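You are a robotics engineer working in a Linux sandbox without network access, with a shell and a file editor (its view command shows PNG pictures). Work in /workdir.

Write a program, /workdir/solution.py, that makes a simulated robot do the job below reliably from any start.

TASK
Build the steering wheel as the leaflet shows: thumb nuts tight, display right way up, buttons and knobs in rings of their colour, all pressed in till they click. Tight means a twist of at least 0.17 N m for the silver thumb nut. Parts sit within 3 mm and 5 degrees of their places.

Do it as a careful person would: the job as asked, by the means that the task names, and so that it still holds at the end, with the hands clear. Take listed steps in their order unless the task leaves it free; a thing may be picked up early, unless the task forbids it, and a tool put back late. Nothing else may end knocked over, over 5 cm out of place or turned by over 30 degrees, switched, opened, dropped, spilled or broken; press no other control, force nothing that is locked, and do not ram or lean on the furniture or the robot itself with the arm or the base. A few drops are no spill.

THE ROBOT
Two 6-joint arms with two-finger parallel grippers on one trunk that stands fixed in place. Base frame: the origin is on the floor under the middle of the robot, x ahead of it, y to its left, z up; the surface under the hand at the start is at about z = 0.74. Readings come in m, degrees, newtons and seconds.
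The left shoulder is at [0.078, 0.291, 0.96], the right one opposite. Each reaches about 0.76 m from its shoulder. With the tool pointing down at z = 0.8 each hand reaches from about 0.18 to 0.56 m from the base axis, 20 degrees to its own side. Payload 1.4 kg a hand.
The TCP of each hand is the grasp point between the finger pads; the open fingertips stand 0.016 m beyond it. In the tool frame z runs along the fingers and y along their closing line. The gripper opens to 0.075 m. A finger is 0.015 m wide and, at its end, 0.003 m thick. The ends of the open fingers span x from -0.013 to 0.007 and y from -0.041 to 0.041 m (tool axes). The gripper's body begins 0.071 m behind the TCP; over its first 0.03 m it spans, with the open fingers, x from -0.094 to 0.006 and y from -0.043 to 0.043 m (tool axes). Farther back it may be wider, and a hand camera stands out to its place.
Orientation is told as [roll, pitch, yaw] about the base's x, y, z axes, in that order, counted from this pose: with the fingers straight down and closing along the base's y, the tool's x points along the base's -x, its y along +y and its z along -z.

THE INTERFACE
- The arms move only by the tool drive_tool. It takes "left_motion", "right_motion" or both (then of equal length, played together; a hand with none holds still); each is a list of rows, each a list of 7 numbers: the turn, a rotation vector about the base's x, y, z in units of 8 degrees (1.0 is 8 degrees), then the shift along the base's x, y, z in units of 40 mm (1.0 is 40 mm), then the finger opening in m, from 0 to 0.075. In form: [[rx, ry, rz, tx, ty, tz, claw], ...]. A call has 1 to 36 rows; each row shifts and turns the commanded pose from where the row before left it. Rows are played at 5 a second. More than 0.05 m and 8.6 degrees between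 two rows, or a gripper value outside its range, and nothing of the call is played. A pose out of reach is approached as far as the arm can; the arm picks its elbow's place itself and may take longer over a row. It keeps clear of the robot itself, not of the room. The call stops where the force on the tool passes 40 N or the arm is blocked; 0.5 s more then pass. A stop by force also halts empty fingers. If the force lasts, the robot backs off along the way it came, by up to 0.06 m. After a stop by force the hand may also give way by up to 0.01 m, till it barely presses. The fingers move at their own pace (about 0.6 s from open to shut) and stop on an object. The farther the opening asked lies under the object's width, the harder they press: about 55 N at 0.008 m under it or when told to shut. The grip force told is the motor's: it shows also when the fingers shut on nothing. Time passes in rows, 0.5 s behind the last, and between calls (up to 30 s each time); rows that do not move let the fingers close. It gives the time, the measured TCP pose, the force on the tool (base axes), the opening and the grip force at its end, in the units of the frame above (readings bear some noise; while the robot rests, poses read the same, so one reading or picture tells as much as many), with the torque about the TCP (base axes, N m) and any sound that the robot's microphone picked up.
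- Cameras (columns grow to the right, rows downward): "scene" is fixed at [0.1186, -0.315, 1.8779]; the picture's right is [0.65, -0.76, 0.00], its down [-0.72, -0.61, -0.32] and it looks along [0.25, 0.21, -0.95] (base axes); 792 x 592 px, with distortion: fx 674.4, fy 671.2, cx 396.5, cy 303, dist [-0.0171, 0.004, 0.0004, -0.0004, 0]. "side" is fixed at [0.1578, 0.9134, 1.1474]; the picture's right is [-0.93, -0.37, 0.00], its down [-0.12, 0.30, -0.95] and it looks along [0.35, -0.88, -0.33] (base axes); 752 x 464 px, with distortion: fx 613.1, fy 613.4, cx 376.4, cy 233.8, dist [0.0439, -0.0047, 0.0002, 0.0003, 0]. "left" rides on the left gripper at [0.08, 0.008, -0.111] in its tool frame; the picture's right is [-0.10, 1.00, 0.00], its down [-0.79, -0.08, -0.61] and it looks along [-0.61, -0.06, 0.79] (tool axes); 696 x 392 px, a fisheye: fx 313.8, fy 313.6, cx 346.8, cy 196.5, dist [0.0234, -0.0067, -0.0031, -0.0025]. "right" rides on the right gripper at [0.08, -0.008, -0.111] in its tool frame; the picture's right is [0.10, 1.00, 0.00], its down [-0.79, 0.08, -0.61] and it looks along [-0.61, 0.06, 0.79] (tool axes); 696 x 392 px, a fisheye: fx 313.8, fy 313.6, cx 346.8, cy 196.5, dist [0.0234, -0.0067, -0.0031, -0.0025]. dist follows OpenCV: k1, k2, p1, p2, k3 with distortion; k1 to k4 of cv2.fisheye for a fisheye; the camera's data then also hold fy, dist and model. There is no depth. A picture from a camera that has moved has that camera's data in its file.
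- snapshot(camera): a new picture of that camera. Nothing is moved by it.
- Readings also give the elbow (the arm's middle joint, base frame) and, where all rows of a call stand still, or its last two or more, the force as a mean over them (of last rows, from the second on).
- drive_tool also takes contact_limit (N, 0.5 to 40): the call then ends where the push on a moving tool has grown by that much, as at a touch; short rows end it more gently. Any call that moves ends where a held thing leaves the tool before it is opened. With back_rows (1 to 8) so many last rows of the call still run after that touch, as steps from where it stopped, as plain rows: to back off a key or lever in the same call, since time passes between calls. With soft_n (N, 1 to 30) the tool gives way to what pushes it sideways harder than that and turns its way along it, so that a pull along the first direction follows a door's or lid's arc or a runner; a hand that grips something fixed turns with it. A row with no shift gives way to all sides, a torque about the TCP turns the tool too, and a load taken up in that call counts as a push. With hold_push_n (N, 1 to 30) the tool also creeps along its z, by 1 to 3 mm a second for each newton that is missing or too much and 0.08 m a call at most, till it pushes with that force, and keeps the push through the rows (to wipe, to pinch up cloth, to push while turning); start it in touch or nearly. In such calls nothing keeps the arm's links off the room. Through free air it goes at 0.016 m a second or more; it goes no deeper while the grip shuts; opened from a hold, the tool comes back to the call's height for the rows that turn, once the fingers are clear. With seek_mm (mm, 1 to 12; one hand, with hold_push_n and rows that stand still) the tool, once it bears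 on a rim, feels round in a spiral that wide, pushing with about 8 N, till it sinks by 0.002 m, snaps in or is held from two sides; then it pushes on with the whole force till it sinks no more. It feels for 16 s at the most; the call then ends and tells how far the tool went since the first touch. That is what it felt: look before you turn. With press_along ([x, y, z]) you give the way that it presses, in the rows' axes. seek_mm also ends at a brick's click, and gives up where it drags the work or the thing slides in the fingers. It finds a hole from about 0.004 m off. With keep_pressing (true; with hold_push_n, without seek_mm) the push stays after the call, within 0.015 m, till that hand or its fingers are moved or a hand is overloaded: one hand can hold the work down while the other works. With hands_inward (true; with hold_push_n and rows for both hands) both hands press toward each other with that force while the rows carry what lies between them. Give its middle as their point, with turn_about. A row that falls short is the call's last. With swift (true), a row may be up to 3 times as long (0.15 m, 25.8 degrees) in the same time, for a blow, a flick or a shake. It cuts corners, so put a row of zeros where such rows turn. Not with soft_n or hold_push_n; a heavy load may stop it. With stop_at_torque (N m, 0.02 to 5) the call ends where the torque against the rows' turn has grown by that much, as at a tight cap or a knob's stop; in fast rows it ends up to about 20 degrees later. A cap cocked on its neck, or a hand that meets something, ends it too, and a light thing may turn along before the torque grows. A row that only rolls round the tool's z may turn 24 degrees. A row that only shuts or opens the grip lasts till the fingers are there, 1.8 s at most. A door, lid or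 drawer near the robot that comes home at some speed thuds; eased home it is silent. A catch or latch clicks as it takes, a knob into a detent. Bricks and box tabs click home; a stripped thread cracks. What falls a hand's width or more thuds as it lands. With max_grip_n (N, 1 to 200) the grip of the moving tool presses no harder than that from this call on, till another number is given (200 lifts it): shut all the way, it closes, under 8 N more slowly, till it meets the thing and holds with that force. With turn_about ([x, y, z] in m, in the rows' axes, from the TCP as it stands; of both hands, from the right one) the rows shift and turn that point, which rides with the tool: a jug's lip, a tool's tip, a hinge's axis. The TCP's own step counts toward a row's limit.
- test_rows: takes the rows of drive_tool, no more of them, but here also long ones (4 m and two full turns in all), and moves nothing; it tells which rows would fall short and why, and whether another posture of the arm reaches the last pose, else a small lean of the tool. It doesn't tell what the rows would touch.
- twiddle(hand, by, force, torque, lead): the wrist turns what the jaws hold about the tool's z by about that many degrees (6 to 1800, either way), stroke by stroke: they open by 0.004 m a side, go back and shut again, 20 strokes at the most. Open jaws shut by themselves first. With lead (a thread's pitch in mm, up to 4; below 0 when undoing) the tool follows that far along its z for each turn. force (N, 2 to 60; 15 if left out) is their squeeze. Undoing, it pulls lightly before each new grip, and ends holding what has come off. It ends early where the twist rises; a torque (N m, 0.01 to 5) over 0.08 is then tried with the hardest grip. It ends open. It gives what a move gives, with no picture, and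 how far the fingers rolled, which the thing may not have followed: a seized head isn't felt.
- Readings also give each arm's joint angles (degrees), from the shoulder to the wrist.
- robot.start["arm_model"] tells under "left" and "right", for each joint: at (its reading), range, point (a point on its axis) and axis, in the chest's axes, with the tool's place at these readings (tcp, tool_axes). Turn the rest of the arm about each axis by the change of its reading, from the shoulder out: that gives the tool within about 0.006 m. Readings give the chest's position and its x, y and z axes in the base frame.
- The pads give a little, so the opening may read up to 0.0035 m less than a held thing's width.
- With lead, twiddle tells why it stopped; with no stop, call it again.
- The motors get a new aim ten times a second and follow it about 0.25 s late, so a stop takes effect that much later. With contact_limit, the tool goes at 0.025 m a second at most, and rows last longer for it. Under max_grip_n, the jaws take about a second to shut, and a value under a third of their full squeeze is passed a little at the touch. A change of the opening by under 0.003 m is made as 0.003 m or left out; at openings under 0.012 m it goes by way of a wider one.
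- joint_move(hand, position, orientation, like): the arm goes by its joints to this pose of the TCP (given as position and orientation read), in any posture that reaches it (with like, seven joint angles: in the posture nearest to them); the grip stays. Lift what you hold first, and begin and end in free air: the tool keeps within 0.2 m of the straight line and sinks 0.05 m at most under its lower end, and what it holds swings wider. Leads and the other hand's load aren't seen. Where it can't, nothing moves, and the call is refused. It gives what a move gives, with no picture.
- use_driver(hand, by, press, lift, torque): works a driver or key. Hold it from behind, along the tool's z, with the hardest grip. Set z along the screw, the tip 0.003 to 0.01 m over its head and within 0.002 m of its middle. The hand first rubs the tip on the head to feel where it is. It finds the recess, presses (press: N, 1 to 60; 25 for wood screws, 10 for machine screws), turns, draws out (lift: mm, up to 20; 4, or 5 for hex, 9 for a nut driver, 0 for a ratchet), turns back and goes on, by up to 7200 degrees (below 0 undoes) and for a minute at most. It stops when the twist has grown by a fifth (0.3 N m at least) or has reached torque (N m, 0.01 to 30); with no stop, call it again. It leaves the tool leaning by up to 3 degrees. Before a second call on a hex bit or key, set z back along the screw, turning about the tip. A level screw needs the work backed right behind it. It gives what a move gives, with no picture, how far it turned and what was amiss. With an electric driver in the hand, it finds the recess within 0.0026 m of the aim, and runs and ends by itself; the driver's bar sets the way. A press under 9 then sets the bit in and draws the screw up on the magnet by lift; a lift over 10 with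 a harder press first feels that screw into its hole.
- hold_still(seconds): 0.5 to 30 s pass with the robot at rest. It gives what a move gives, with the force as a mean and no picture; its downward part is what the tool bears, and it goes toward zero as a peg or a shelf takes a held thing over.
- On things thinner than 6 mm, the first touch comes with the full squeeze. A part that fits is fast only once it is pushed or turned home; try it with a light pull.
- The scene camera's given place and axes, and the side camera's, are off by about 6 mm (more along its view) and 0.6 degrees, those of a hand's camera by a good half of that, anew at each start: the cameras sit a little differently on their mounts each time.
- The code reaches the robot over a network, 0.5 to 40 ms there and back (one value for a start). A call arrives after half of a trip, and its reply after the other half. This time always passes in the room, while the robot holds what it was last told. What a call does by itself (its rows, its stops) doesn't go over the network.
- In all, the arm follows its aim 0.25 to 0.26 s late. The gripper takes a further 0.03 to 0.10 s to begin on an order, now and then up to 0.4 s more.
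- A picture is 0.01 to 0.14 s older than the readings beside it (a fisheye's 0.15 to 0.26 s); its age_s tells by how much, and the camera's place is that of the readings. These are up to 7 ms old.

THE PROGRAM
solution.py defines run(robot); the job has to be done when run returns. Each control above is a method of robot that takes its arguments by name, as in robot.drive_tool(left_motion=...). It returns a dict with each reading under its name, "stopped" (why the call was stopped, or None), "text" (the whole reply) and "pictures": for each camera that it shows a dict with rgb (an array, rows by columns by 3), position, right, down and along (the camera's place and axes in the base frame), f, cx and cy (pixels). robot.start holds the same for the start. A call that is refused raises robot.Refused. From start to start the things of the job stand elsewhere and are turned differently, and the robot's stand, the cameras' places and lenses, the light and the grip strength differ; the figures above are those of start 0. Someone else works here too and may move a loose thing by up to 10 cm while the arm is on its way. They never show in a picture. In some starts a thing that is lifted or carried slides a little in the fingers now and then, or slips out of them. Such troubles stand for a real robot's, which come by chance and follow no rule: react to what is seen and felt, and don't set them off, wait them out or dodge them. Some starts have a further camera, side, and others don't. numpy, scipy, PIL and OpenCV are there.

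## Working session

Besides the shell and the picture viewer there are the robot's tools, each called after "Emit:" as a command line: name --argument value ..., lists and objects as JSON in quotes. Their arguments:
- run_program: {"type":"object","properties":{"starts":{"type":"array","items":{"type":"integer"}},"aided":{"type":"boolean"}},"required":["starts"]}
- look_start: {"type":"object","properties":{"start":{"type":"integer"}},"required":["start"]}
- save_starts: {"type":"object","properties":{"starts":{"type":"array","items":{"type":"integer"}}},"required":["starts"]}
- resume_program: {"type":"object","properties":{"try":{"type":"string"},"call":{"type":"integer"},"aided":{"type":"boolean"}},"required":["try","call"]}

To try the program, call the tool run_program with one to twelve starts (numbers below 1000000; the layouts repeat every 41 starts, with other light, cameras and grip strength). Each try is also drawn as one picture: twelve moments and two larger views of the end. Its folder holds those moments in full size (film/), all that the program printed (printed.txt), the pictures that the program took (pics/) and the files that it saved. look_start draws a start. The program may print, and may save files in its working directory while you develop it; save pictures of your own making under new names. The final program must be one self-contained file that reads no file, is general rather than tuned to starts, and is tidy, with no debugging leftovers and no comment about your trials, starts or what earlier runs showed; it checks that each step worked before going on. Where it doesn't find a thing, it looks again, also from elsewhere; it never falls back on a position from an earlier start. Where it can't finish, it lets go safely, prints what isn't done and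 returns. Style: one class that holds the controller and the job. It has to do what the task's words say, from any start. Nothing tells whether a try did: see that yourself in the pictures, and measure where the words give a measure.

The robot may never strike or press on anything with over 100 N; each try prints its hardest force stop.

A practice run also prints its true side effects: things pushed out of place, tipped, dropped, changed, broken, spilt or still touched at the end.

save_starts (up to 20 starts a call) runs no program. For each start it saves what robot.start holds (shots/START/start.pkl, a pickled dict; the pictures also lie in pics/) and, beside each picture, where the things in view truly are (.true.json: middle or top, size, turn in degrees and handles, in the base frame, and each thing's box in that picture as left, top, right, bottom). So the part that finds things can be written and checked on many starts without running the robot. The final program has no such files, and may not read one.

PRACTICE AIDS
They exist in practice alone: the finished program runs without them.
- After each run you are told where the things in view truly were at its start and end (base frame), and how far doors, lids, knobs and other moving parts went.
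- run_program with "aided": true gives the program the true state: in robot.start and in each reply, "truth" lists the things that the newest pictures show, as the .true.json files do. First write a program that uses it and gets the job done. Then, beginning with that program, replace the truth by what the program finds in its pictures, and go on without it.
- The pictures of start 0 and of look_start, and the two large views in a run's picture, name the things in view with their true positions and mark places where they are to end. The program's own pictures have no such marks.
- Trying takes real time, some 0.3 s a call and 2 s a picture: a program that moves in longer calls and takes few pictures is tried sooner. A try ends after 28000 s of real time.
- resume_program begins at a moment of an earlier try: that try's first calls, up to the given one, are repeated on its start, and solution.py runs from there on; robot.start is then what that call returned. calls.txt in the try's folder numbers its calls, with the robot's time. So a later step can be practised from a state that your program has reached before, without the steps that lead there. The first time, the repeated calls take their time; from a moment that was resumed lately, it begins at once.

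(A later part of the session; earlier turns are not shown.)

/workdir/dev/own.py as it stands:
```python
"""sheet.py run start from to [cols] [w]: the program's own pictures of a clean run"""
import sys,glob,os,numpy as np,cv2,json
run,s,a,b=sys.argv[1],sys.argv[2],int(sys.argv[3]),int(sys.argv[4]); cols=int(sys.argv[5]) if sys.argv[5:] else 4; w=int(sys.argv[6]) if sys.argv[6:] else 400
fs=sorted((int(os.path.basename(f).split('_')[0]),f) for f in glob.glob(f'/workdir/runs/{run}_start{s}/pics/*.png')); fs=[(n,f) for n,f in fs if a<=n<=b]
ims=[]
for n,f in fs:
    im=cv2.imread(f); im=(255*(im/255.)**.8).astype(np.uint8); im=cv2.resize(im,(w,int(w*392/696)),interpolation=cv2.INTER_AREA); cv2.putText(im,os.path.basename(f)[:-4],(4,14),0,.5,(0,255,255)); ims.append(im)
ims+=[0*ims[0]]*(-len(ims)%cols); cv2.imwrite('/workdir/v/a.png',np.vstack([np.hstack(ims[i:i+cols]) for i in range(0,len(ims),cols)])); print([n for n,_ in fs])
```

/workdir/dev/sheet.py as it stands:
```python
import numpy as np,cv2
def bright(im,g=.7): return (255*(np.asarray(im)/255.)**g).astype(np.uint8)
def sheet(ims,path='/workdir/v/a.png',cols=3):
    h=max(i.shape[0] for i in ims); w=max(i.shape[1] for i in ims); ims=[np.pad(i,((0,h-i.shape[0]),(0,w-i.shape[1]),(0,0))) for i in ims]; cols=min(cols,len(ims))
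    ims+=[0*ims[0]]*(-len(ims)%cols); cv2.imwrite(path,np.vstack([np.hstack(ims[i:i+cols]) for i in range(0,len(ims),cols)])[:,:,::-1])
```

View /workdir/v/b.png

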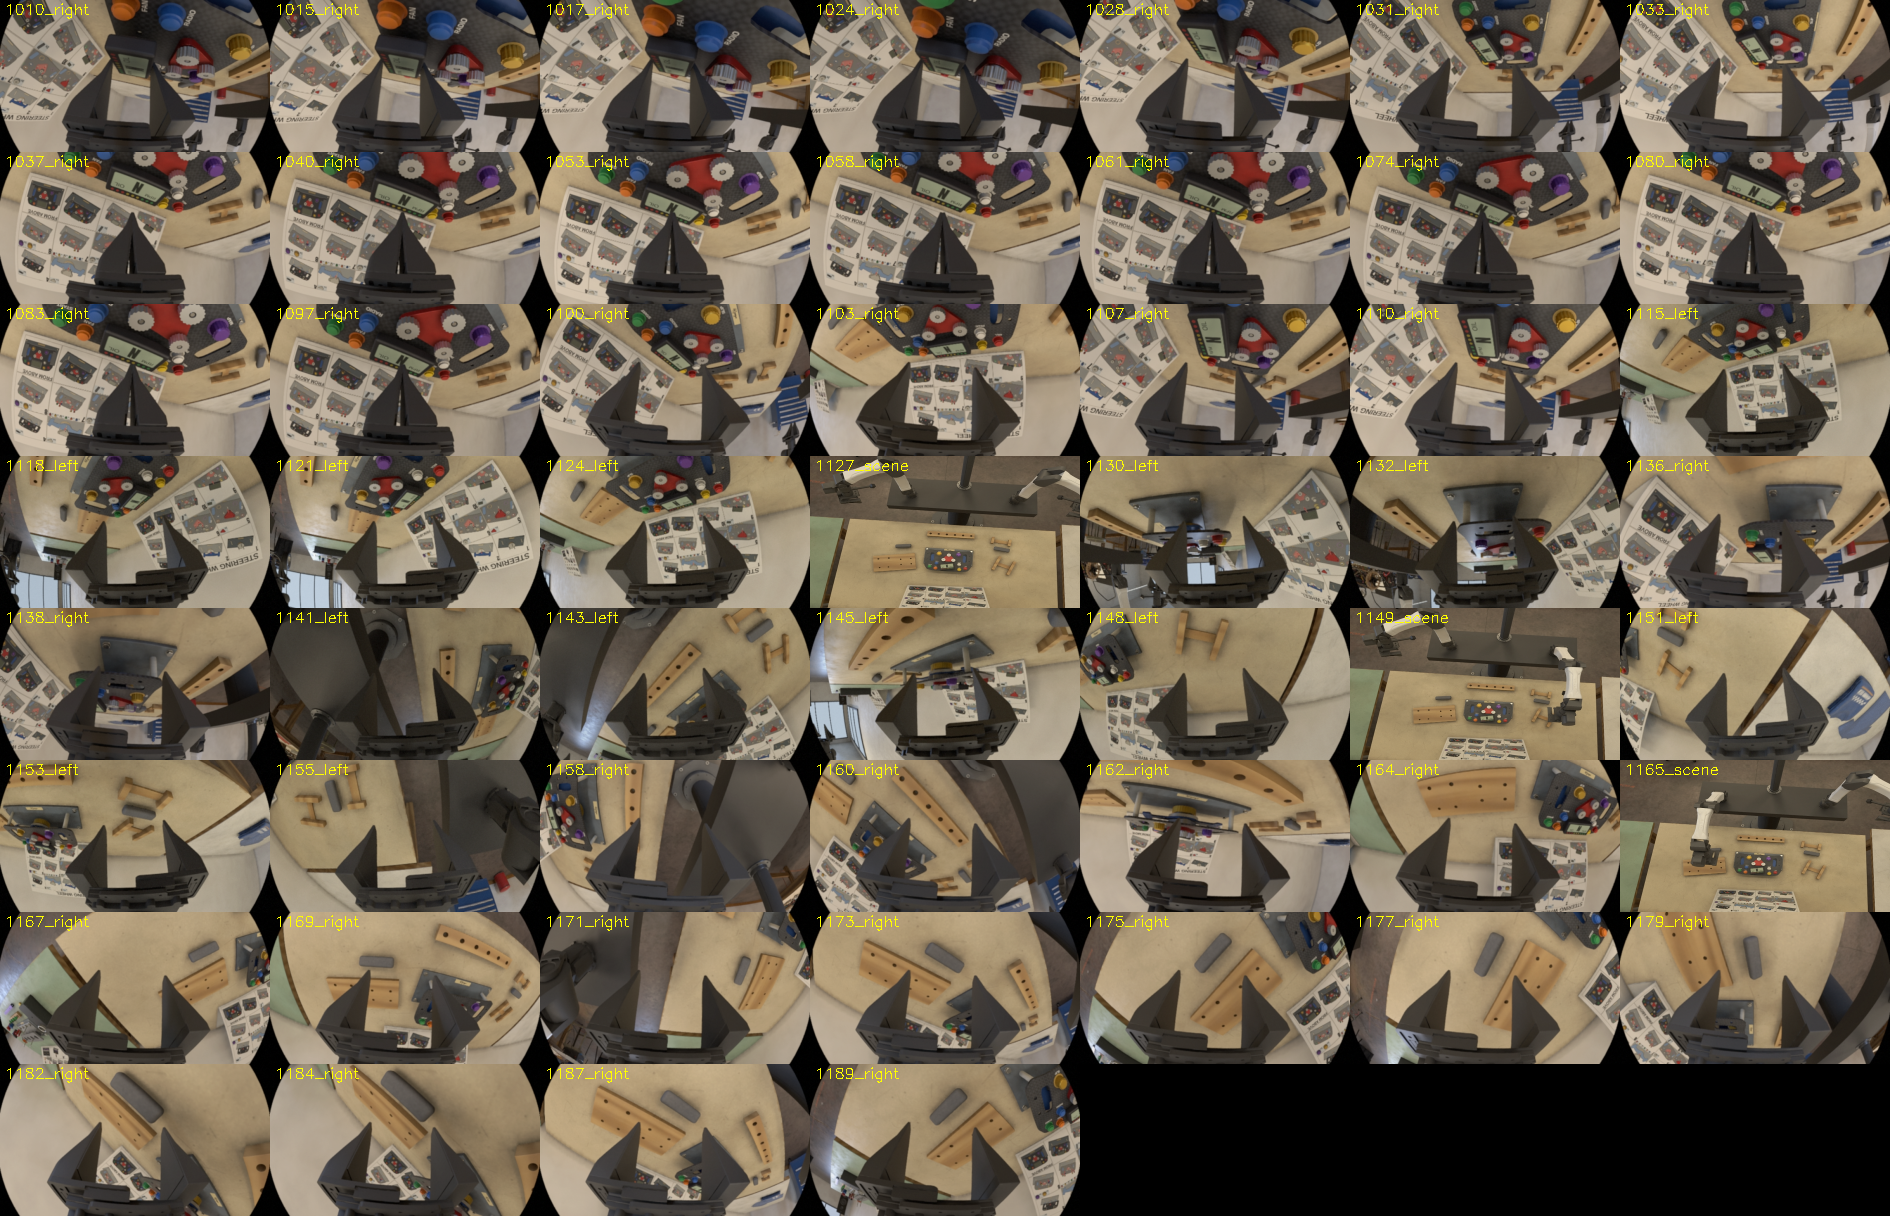

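View /workdir/runs/047_start341/film.png

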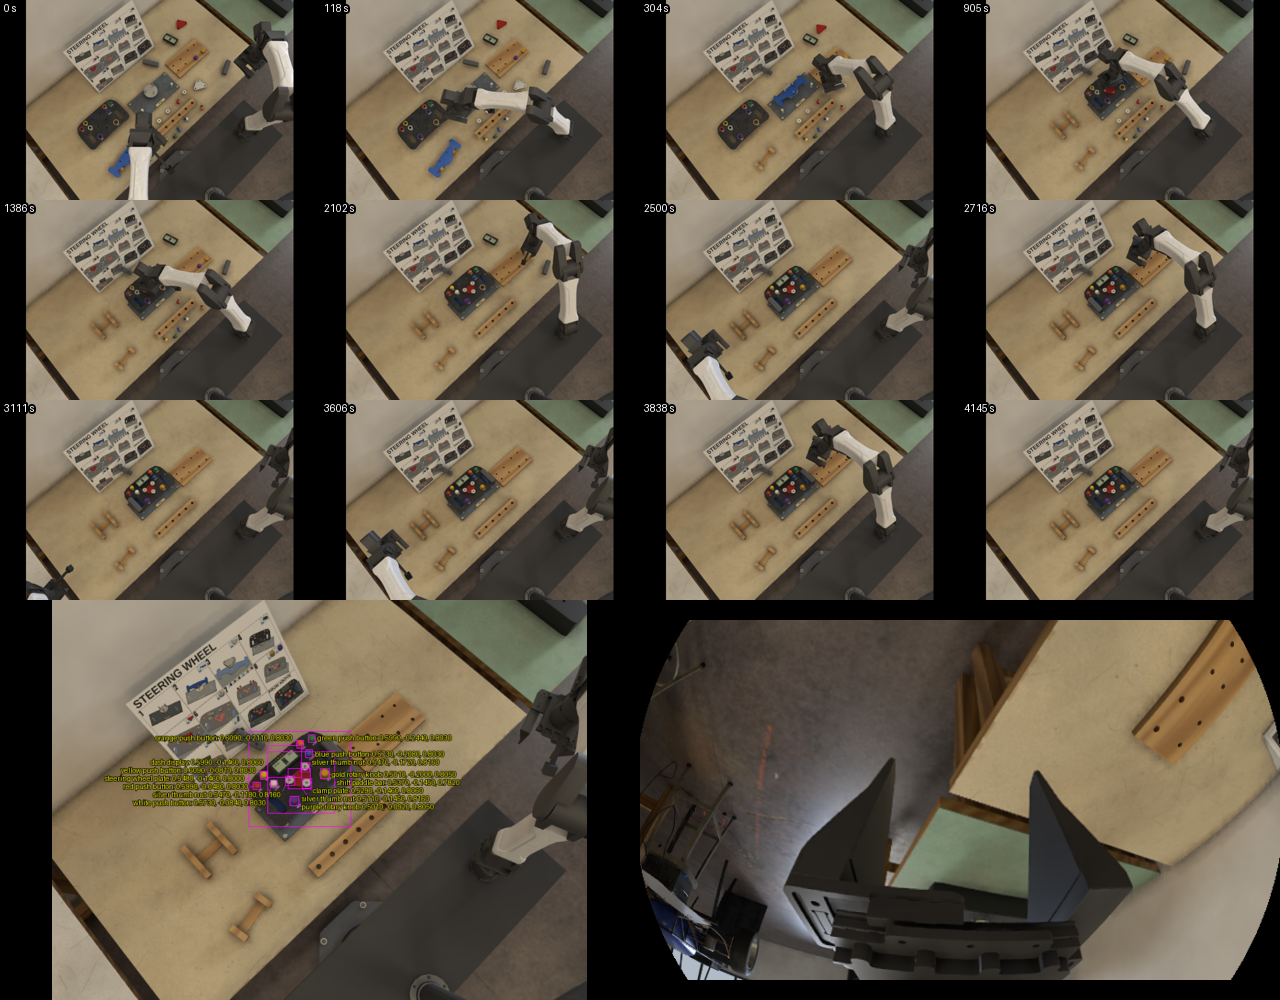

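```bash
cd /workdir; for s in $(seq 340 351); do echo "$s slips $(grep -c slipped runs/047_start$s/printed.txt) | $(tail -1 runs/047_start$s/printed.txt)"; done; cmp solution.py runs/047_start351/solution.py && echo "solution.py is the file that ran"; grep -nE "open\(|pickle|imread|imwrite|truth|start [0-9]|#.*(run|try) [0-9]" solution.py | head; grep -n "^class \|^import\|^from\|^def run" solution.py; head -12 solution.py
```

```text
340 slips 1 | The steering wheel is built.
341 slips 1 | Not done: left grip.
342 slips 1 | The steering wheel is built.
343 slips 3 | The steering wheel is built.
344 slips 2 | The steering wheel is built.
345 slips 0 | The steering wheel is built.
346 slips 0 | The steering wheel is built.
347 slips 0 | Not done: display.
348 slips 0 | The steering wheel is built.
349 slips 0 | The steering wheel is built.
350 slips 0 | The steering wheel is built.
351 slips 0 | The steering wheel is built.
solution.py is the file that ran
2:import itertools
3:import math
5:import cv2
6:import numpy as np
7:from numpy.linalg import inv as inverse
8:from scipy.spatial import ConvexHull
9:from scipy.spatial.transform import Rotation
1187:class Trouble(Exception):
1191:class WheelBuilder:
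2492:def run(robot):
"""Builds the steering wheel of the leaflet with two soft arms and their hand cameras."""
import itertools
import math

import cv2
import numpy as np
from numpy.linalg import inv as inverse
from scipy.spatial import ConvexHull
from scipy.spatial.transform import Rotation

MM = 0.001
UP = np.array([0.0, 0.0, 1.0])
```

```bash
cd /workdir; python dev/own.py 047 341 1 75 6 320; cp v/a.png v/b.png; head -3 runs/047_start341/printed.txt; python dev/own.py 047 341 1130 1235 7 270
```

```text
[4, 7, 9, 12, 14, 17, 21, 23, 26, 28, 31, 32, 34, 37, 39, 43, 46, 48, 51, 53, 56, 59, 61, 64, 66, 67, 69, 72, 74]
Trouble: the left grip slipped out of the fingers.
Trouble: the right grip is not where it was.
Trouble: the right grip does not show under the fingers.
[1130, 1138, 1144, 1147, 1149, 1153, 1156, 1167, 1169, 1172, 1175, 1179, 1181, 1184, 1186, 1188, 1190, 1191, 1193, 1195, 1197, 1200, 1202, 1204, 1206, 1207, 1209, 1211, 1213, 1215, 1217, 1220, 1222, 1227, 1230, 1232, 1234]
```

View /workdir/v/b.png

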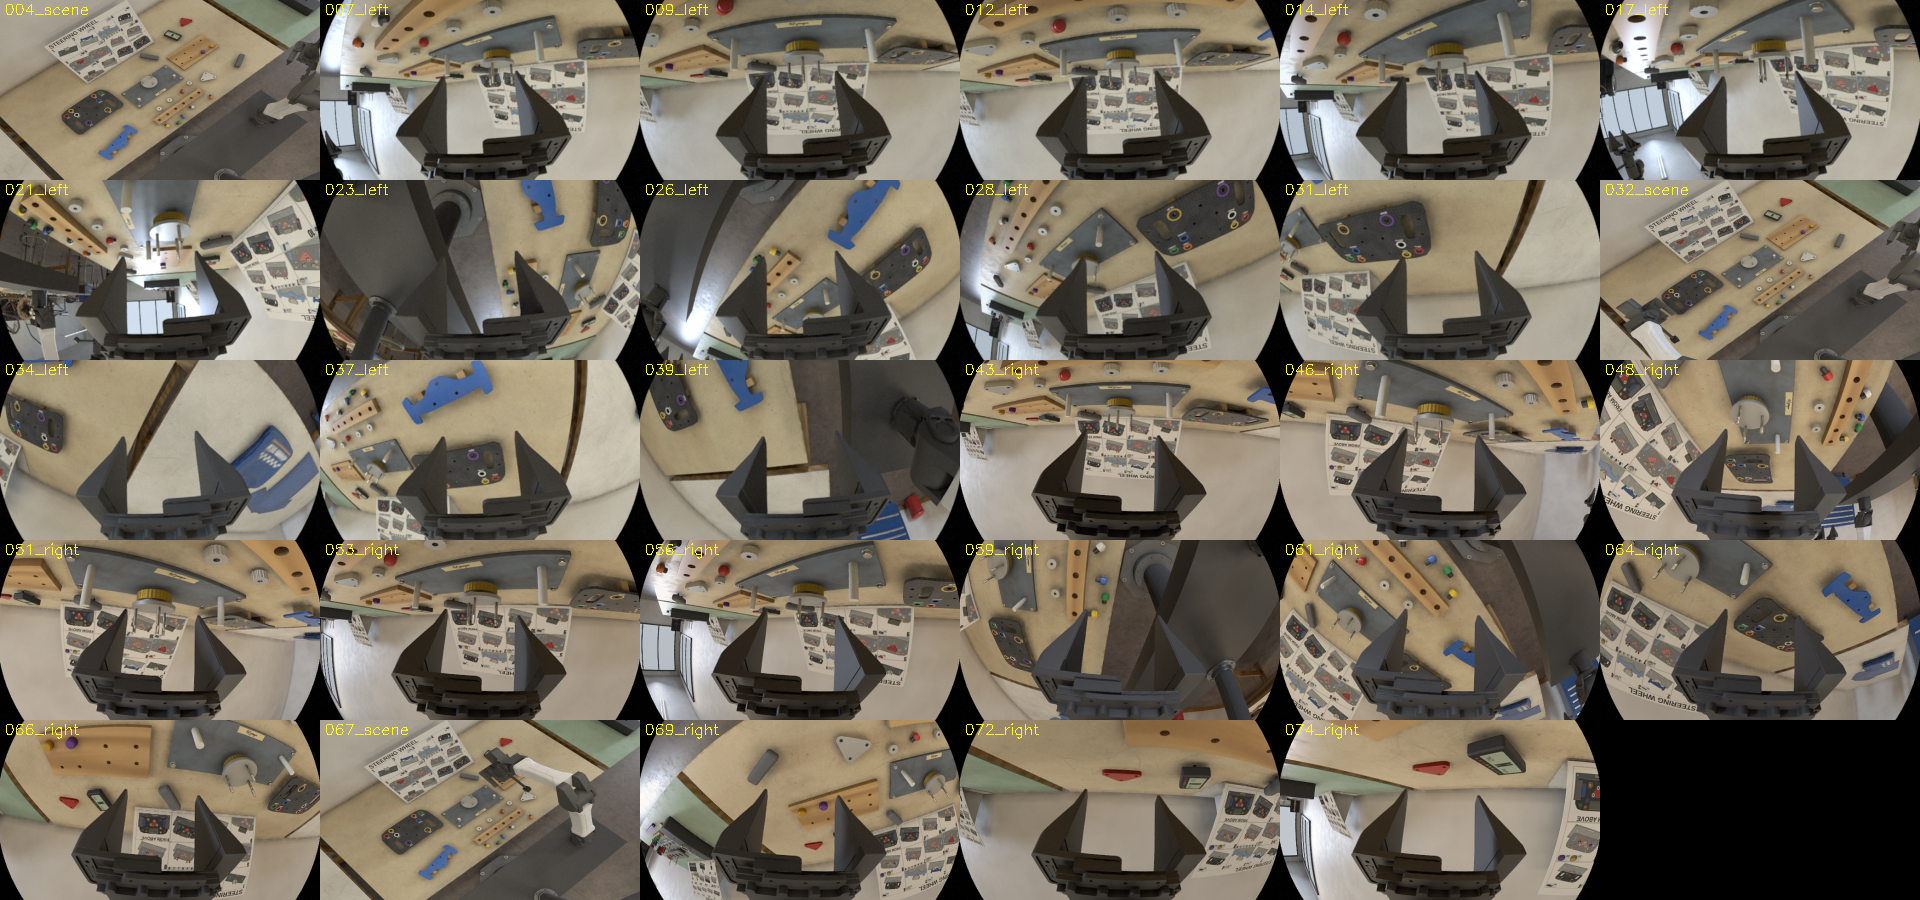

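View /workdir/v/a.png

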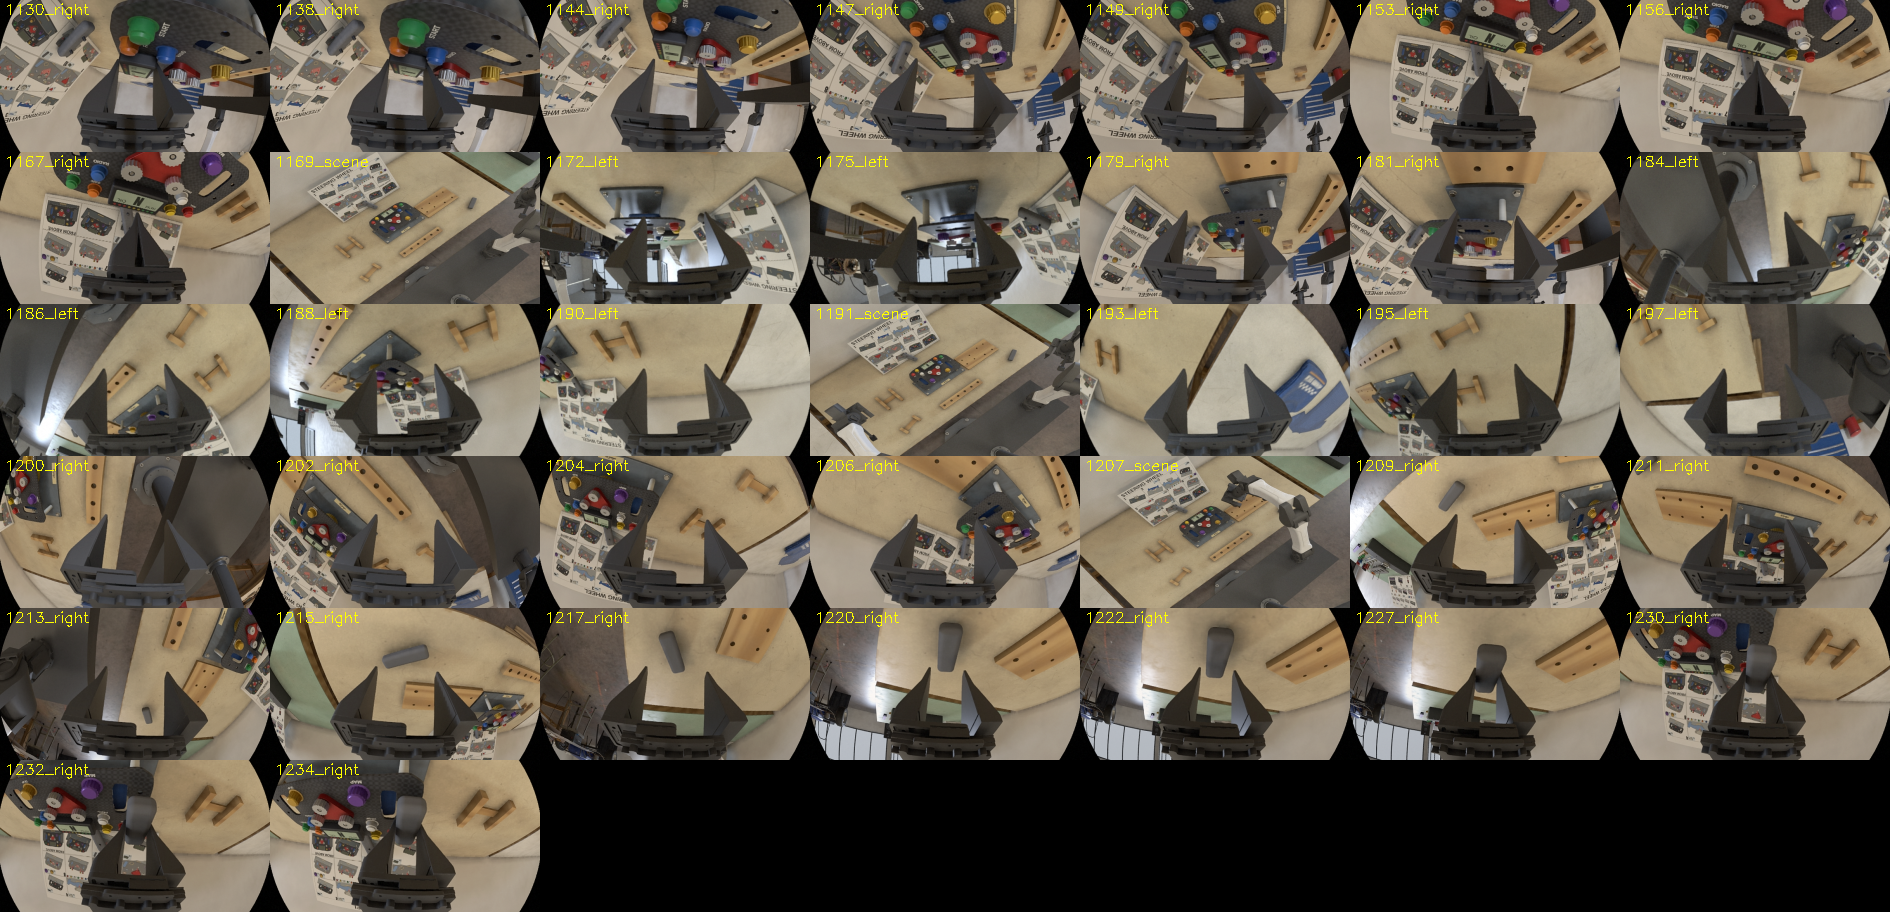

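```bash
cd /workdir; python dev/own.py 047 341 76 150 6 320; cp v/a.png v/b.png
```

```text
[78, 80, 90, 94, 98, 100, 112, 114, 119, 122, 128, 134, 138, 142, 145]
```

View /workdir/v/b.png

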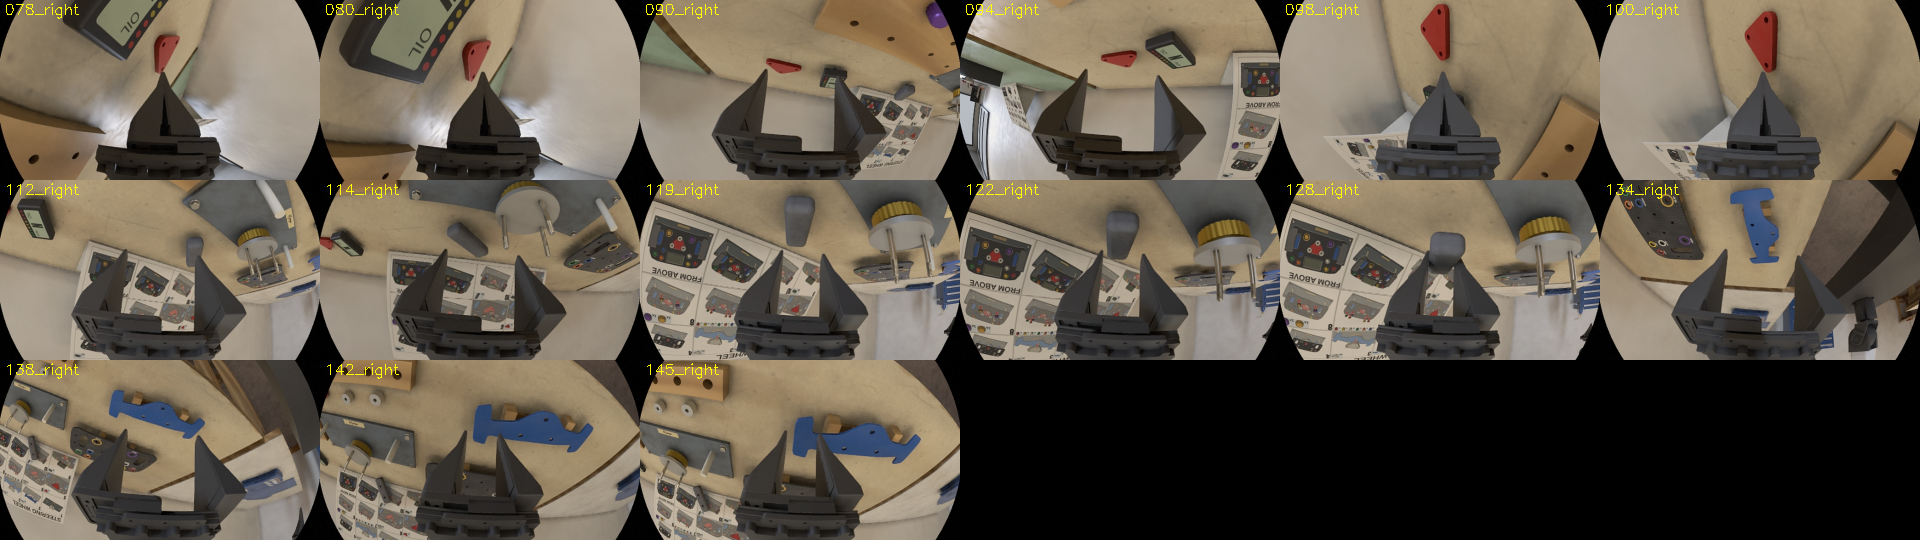

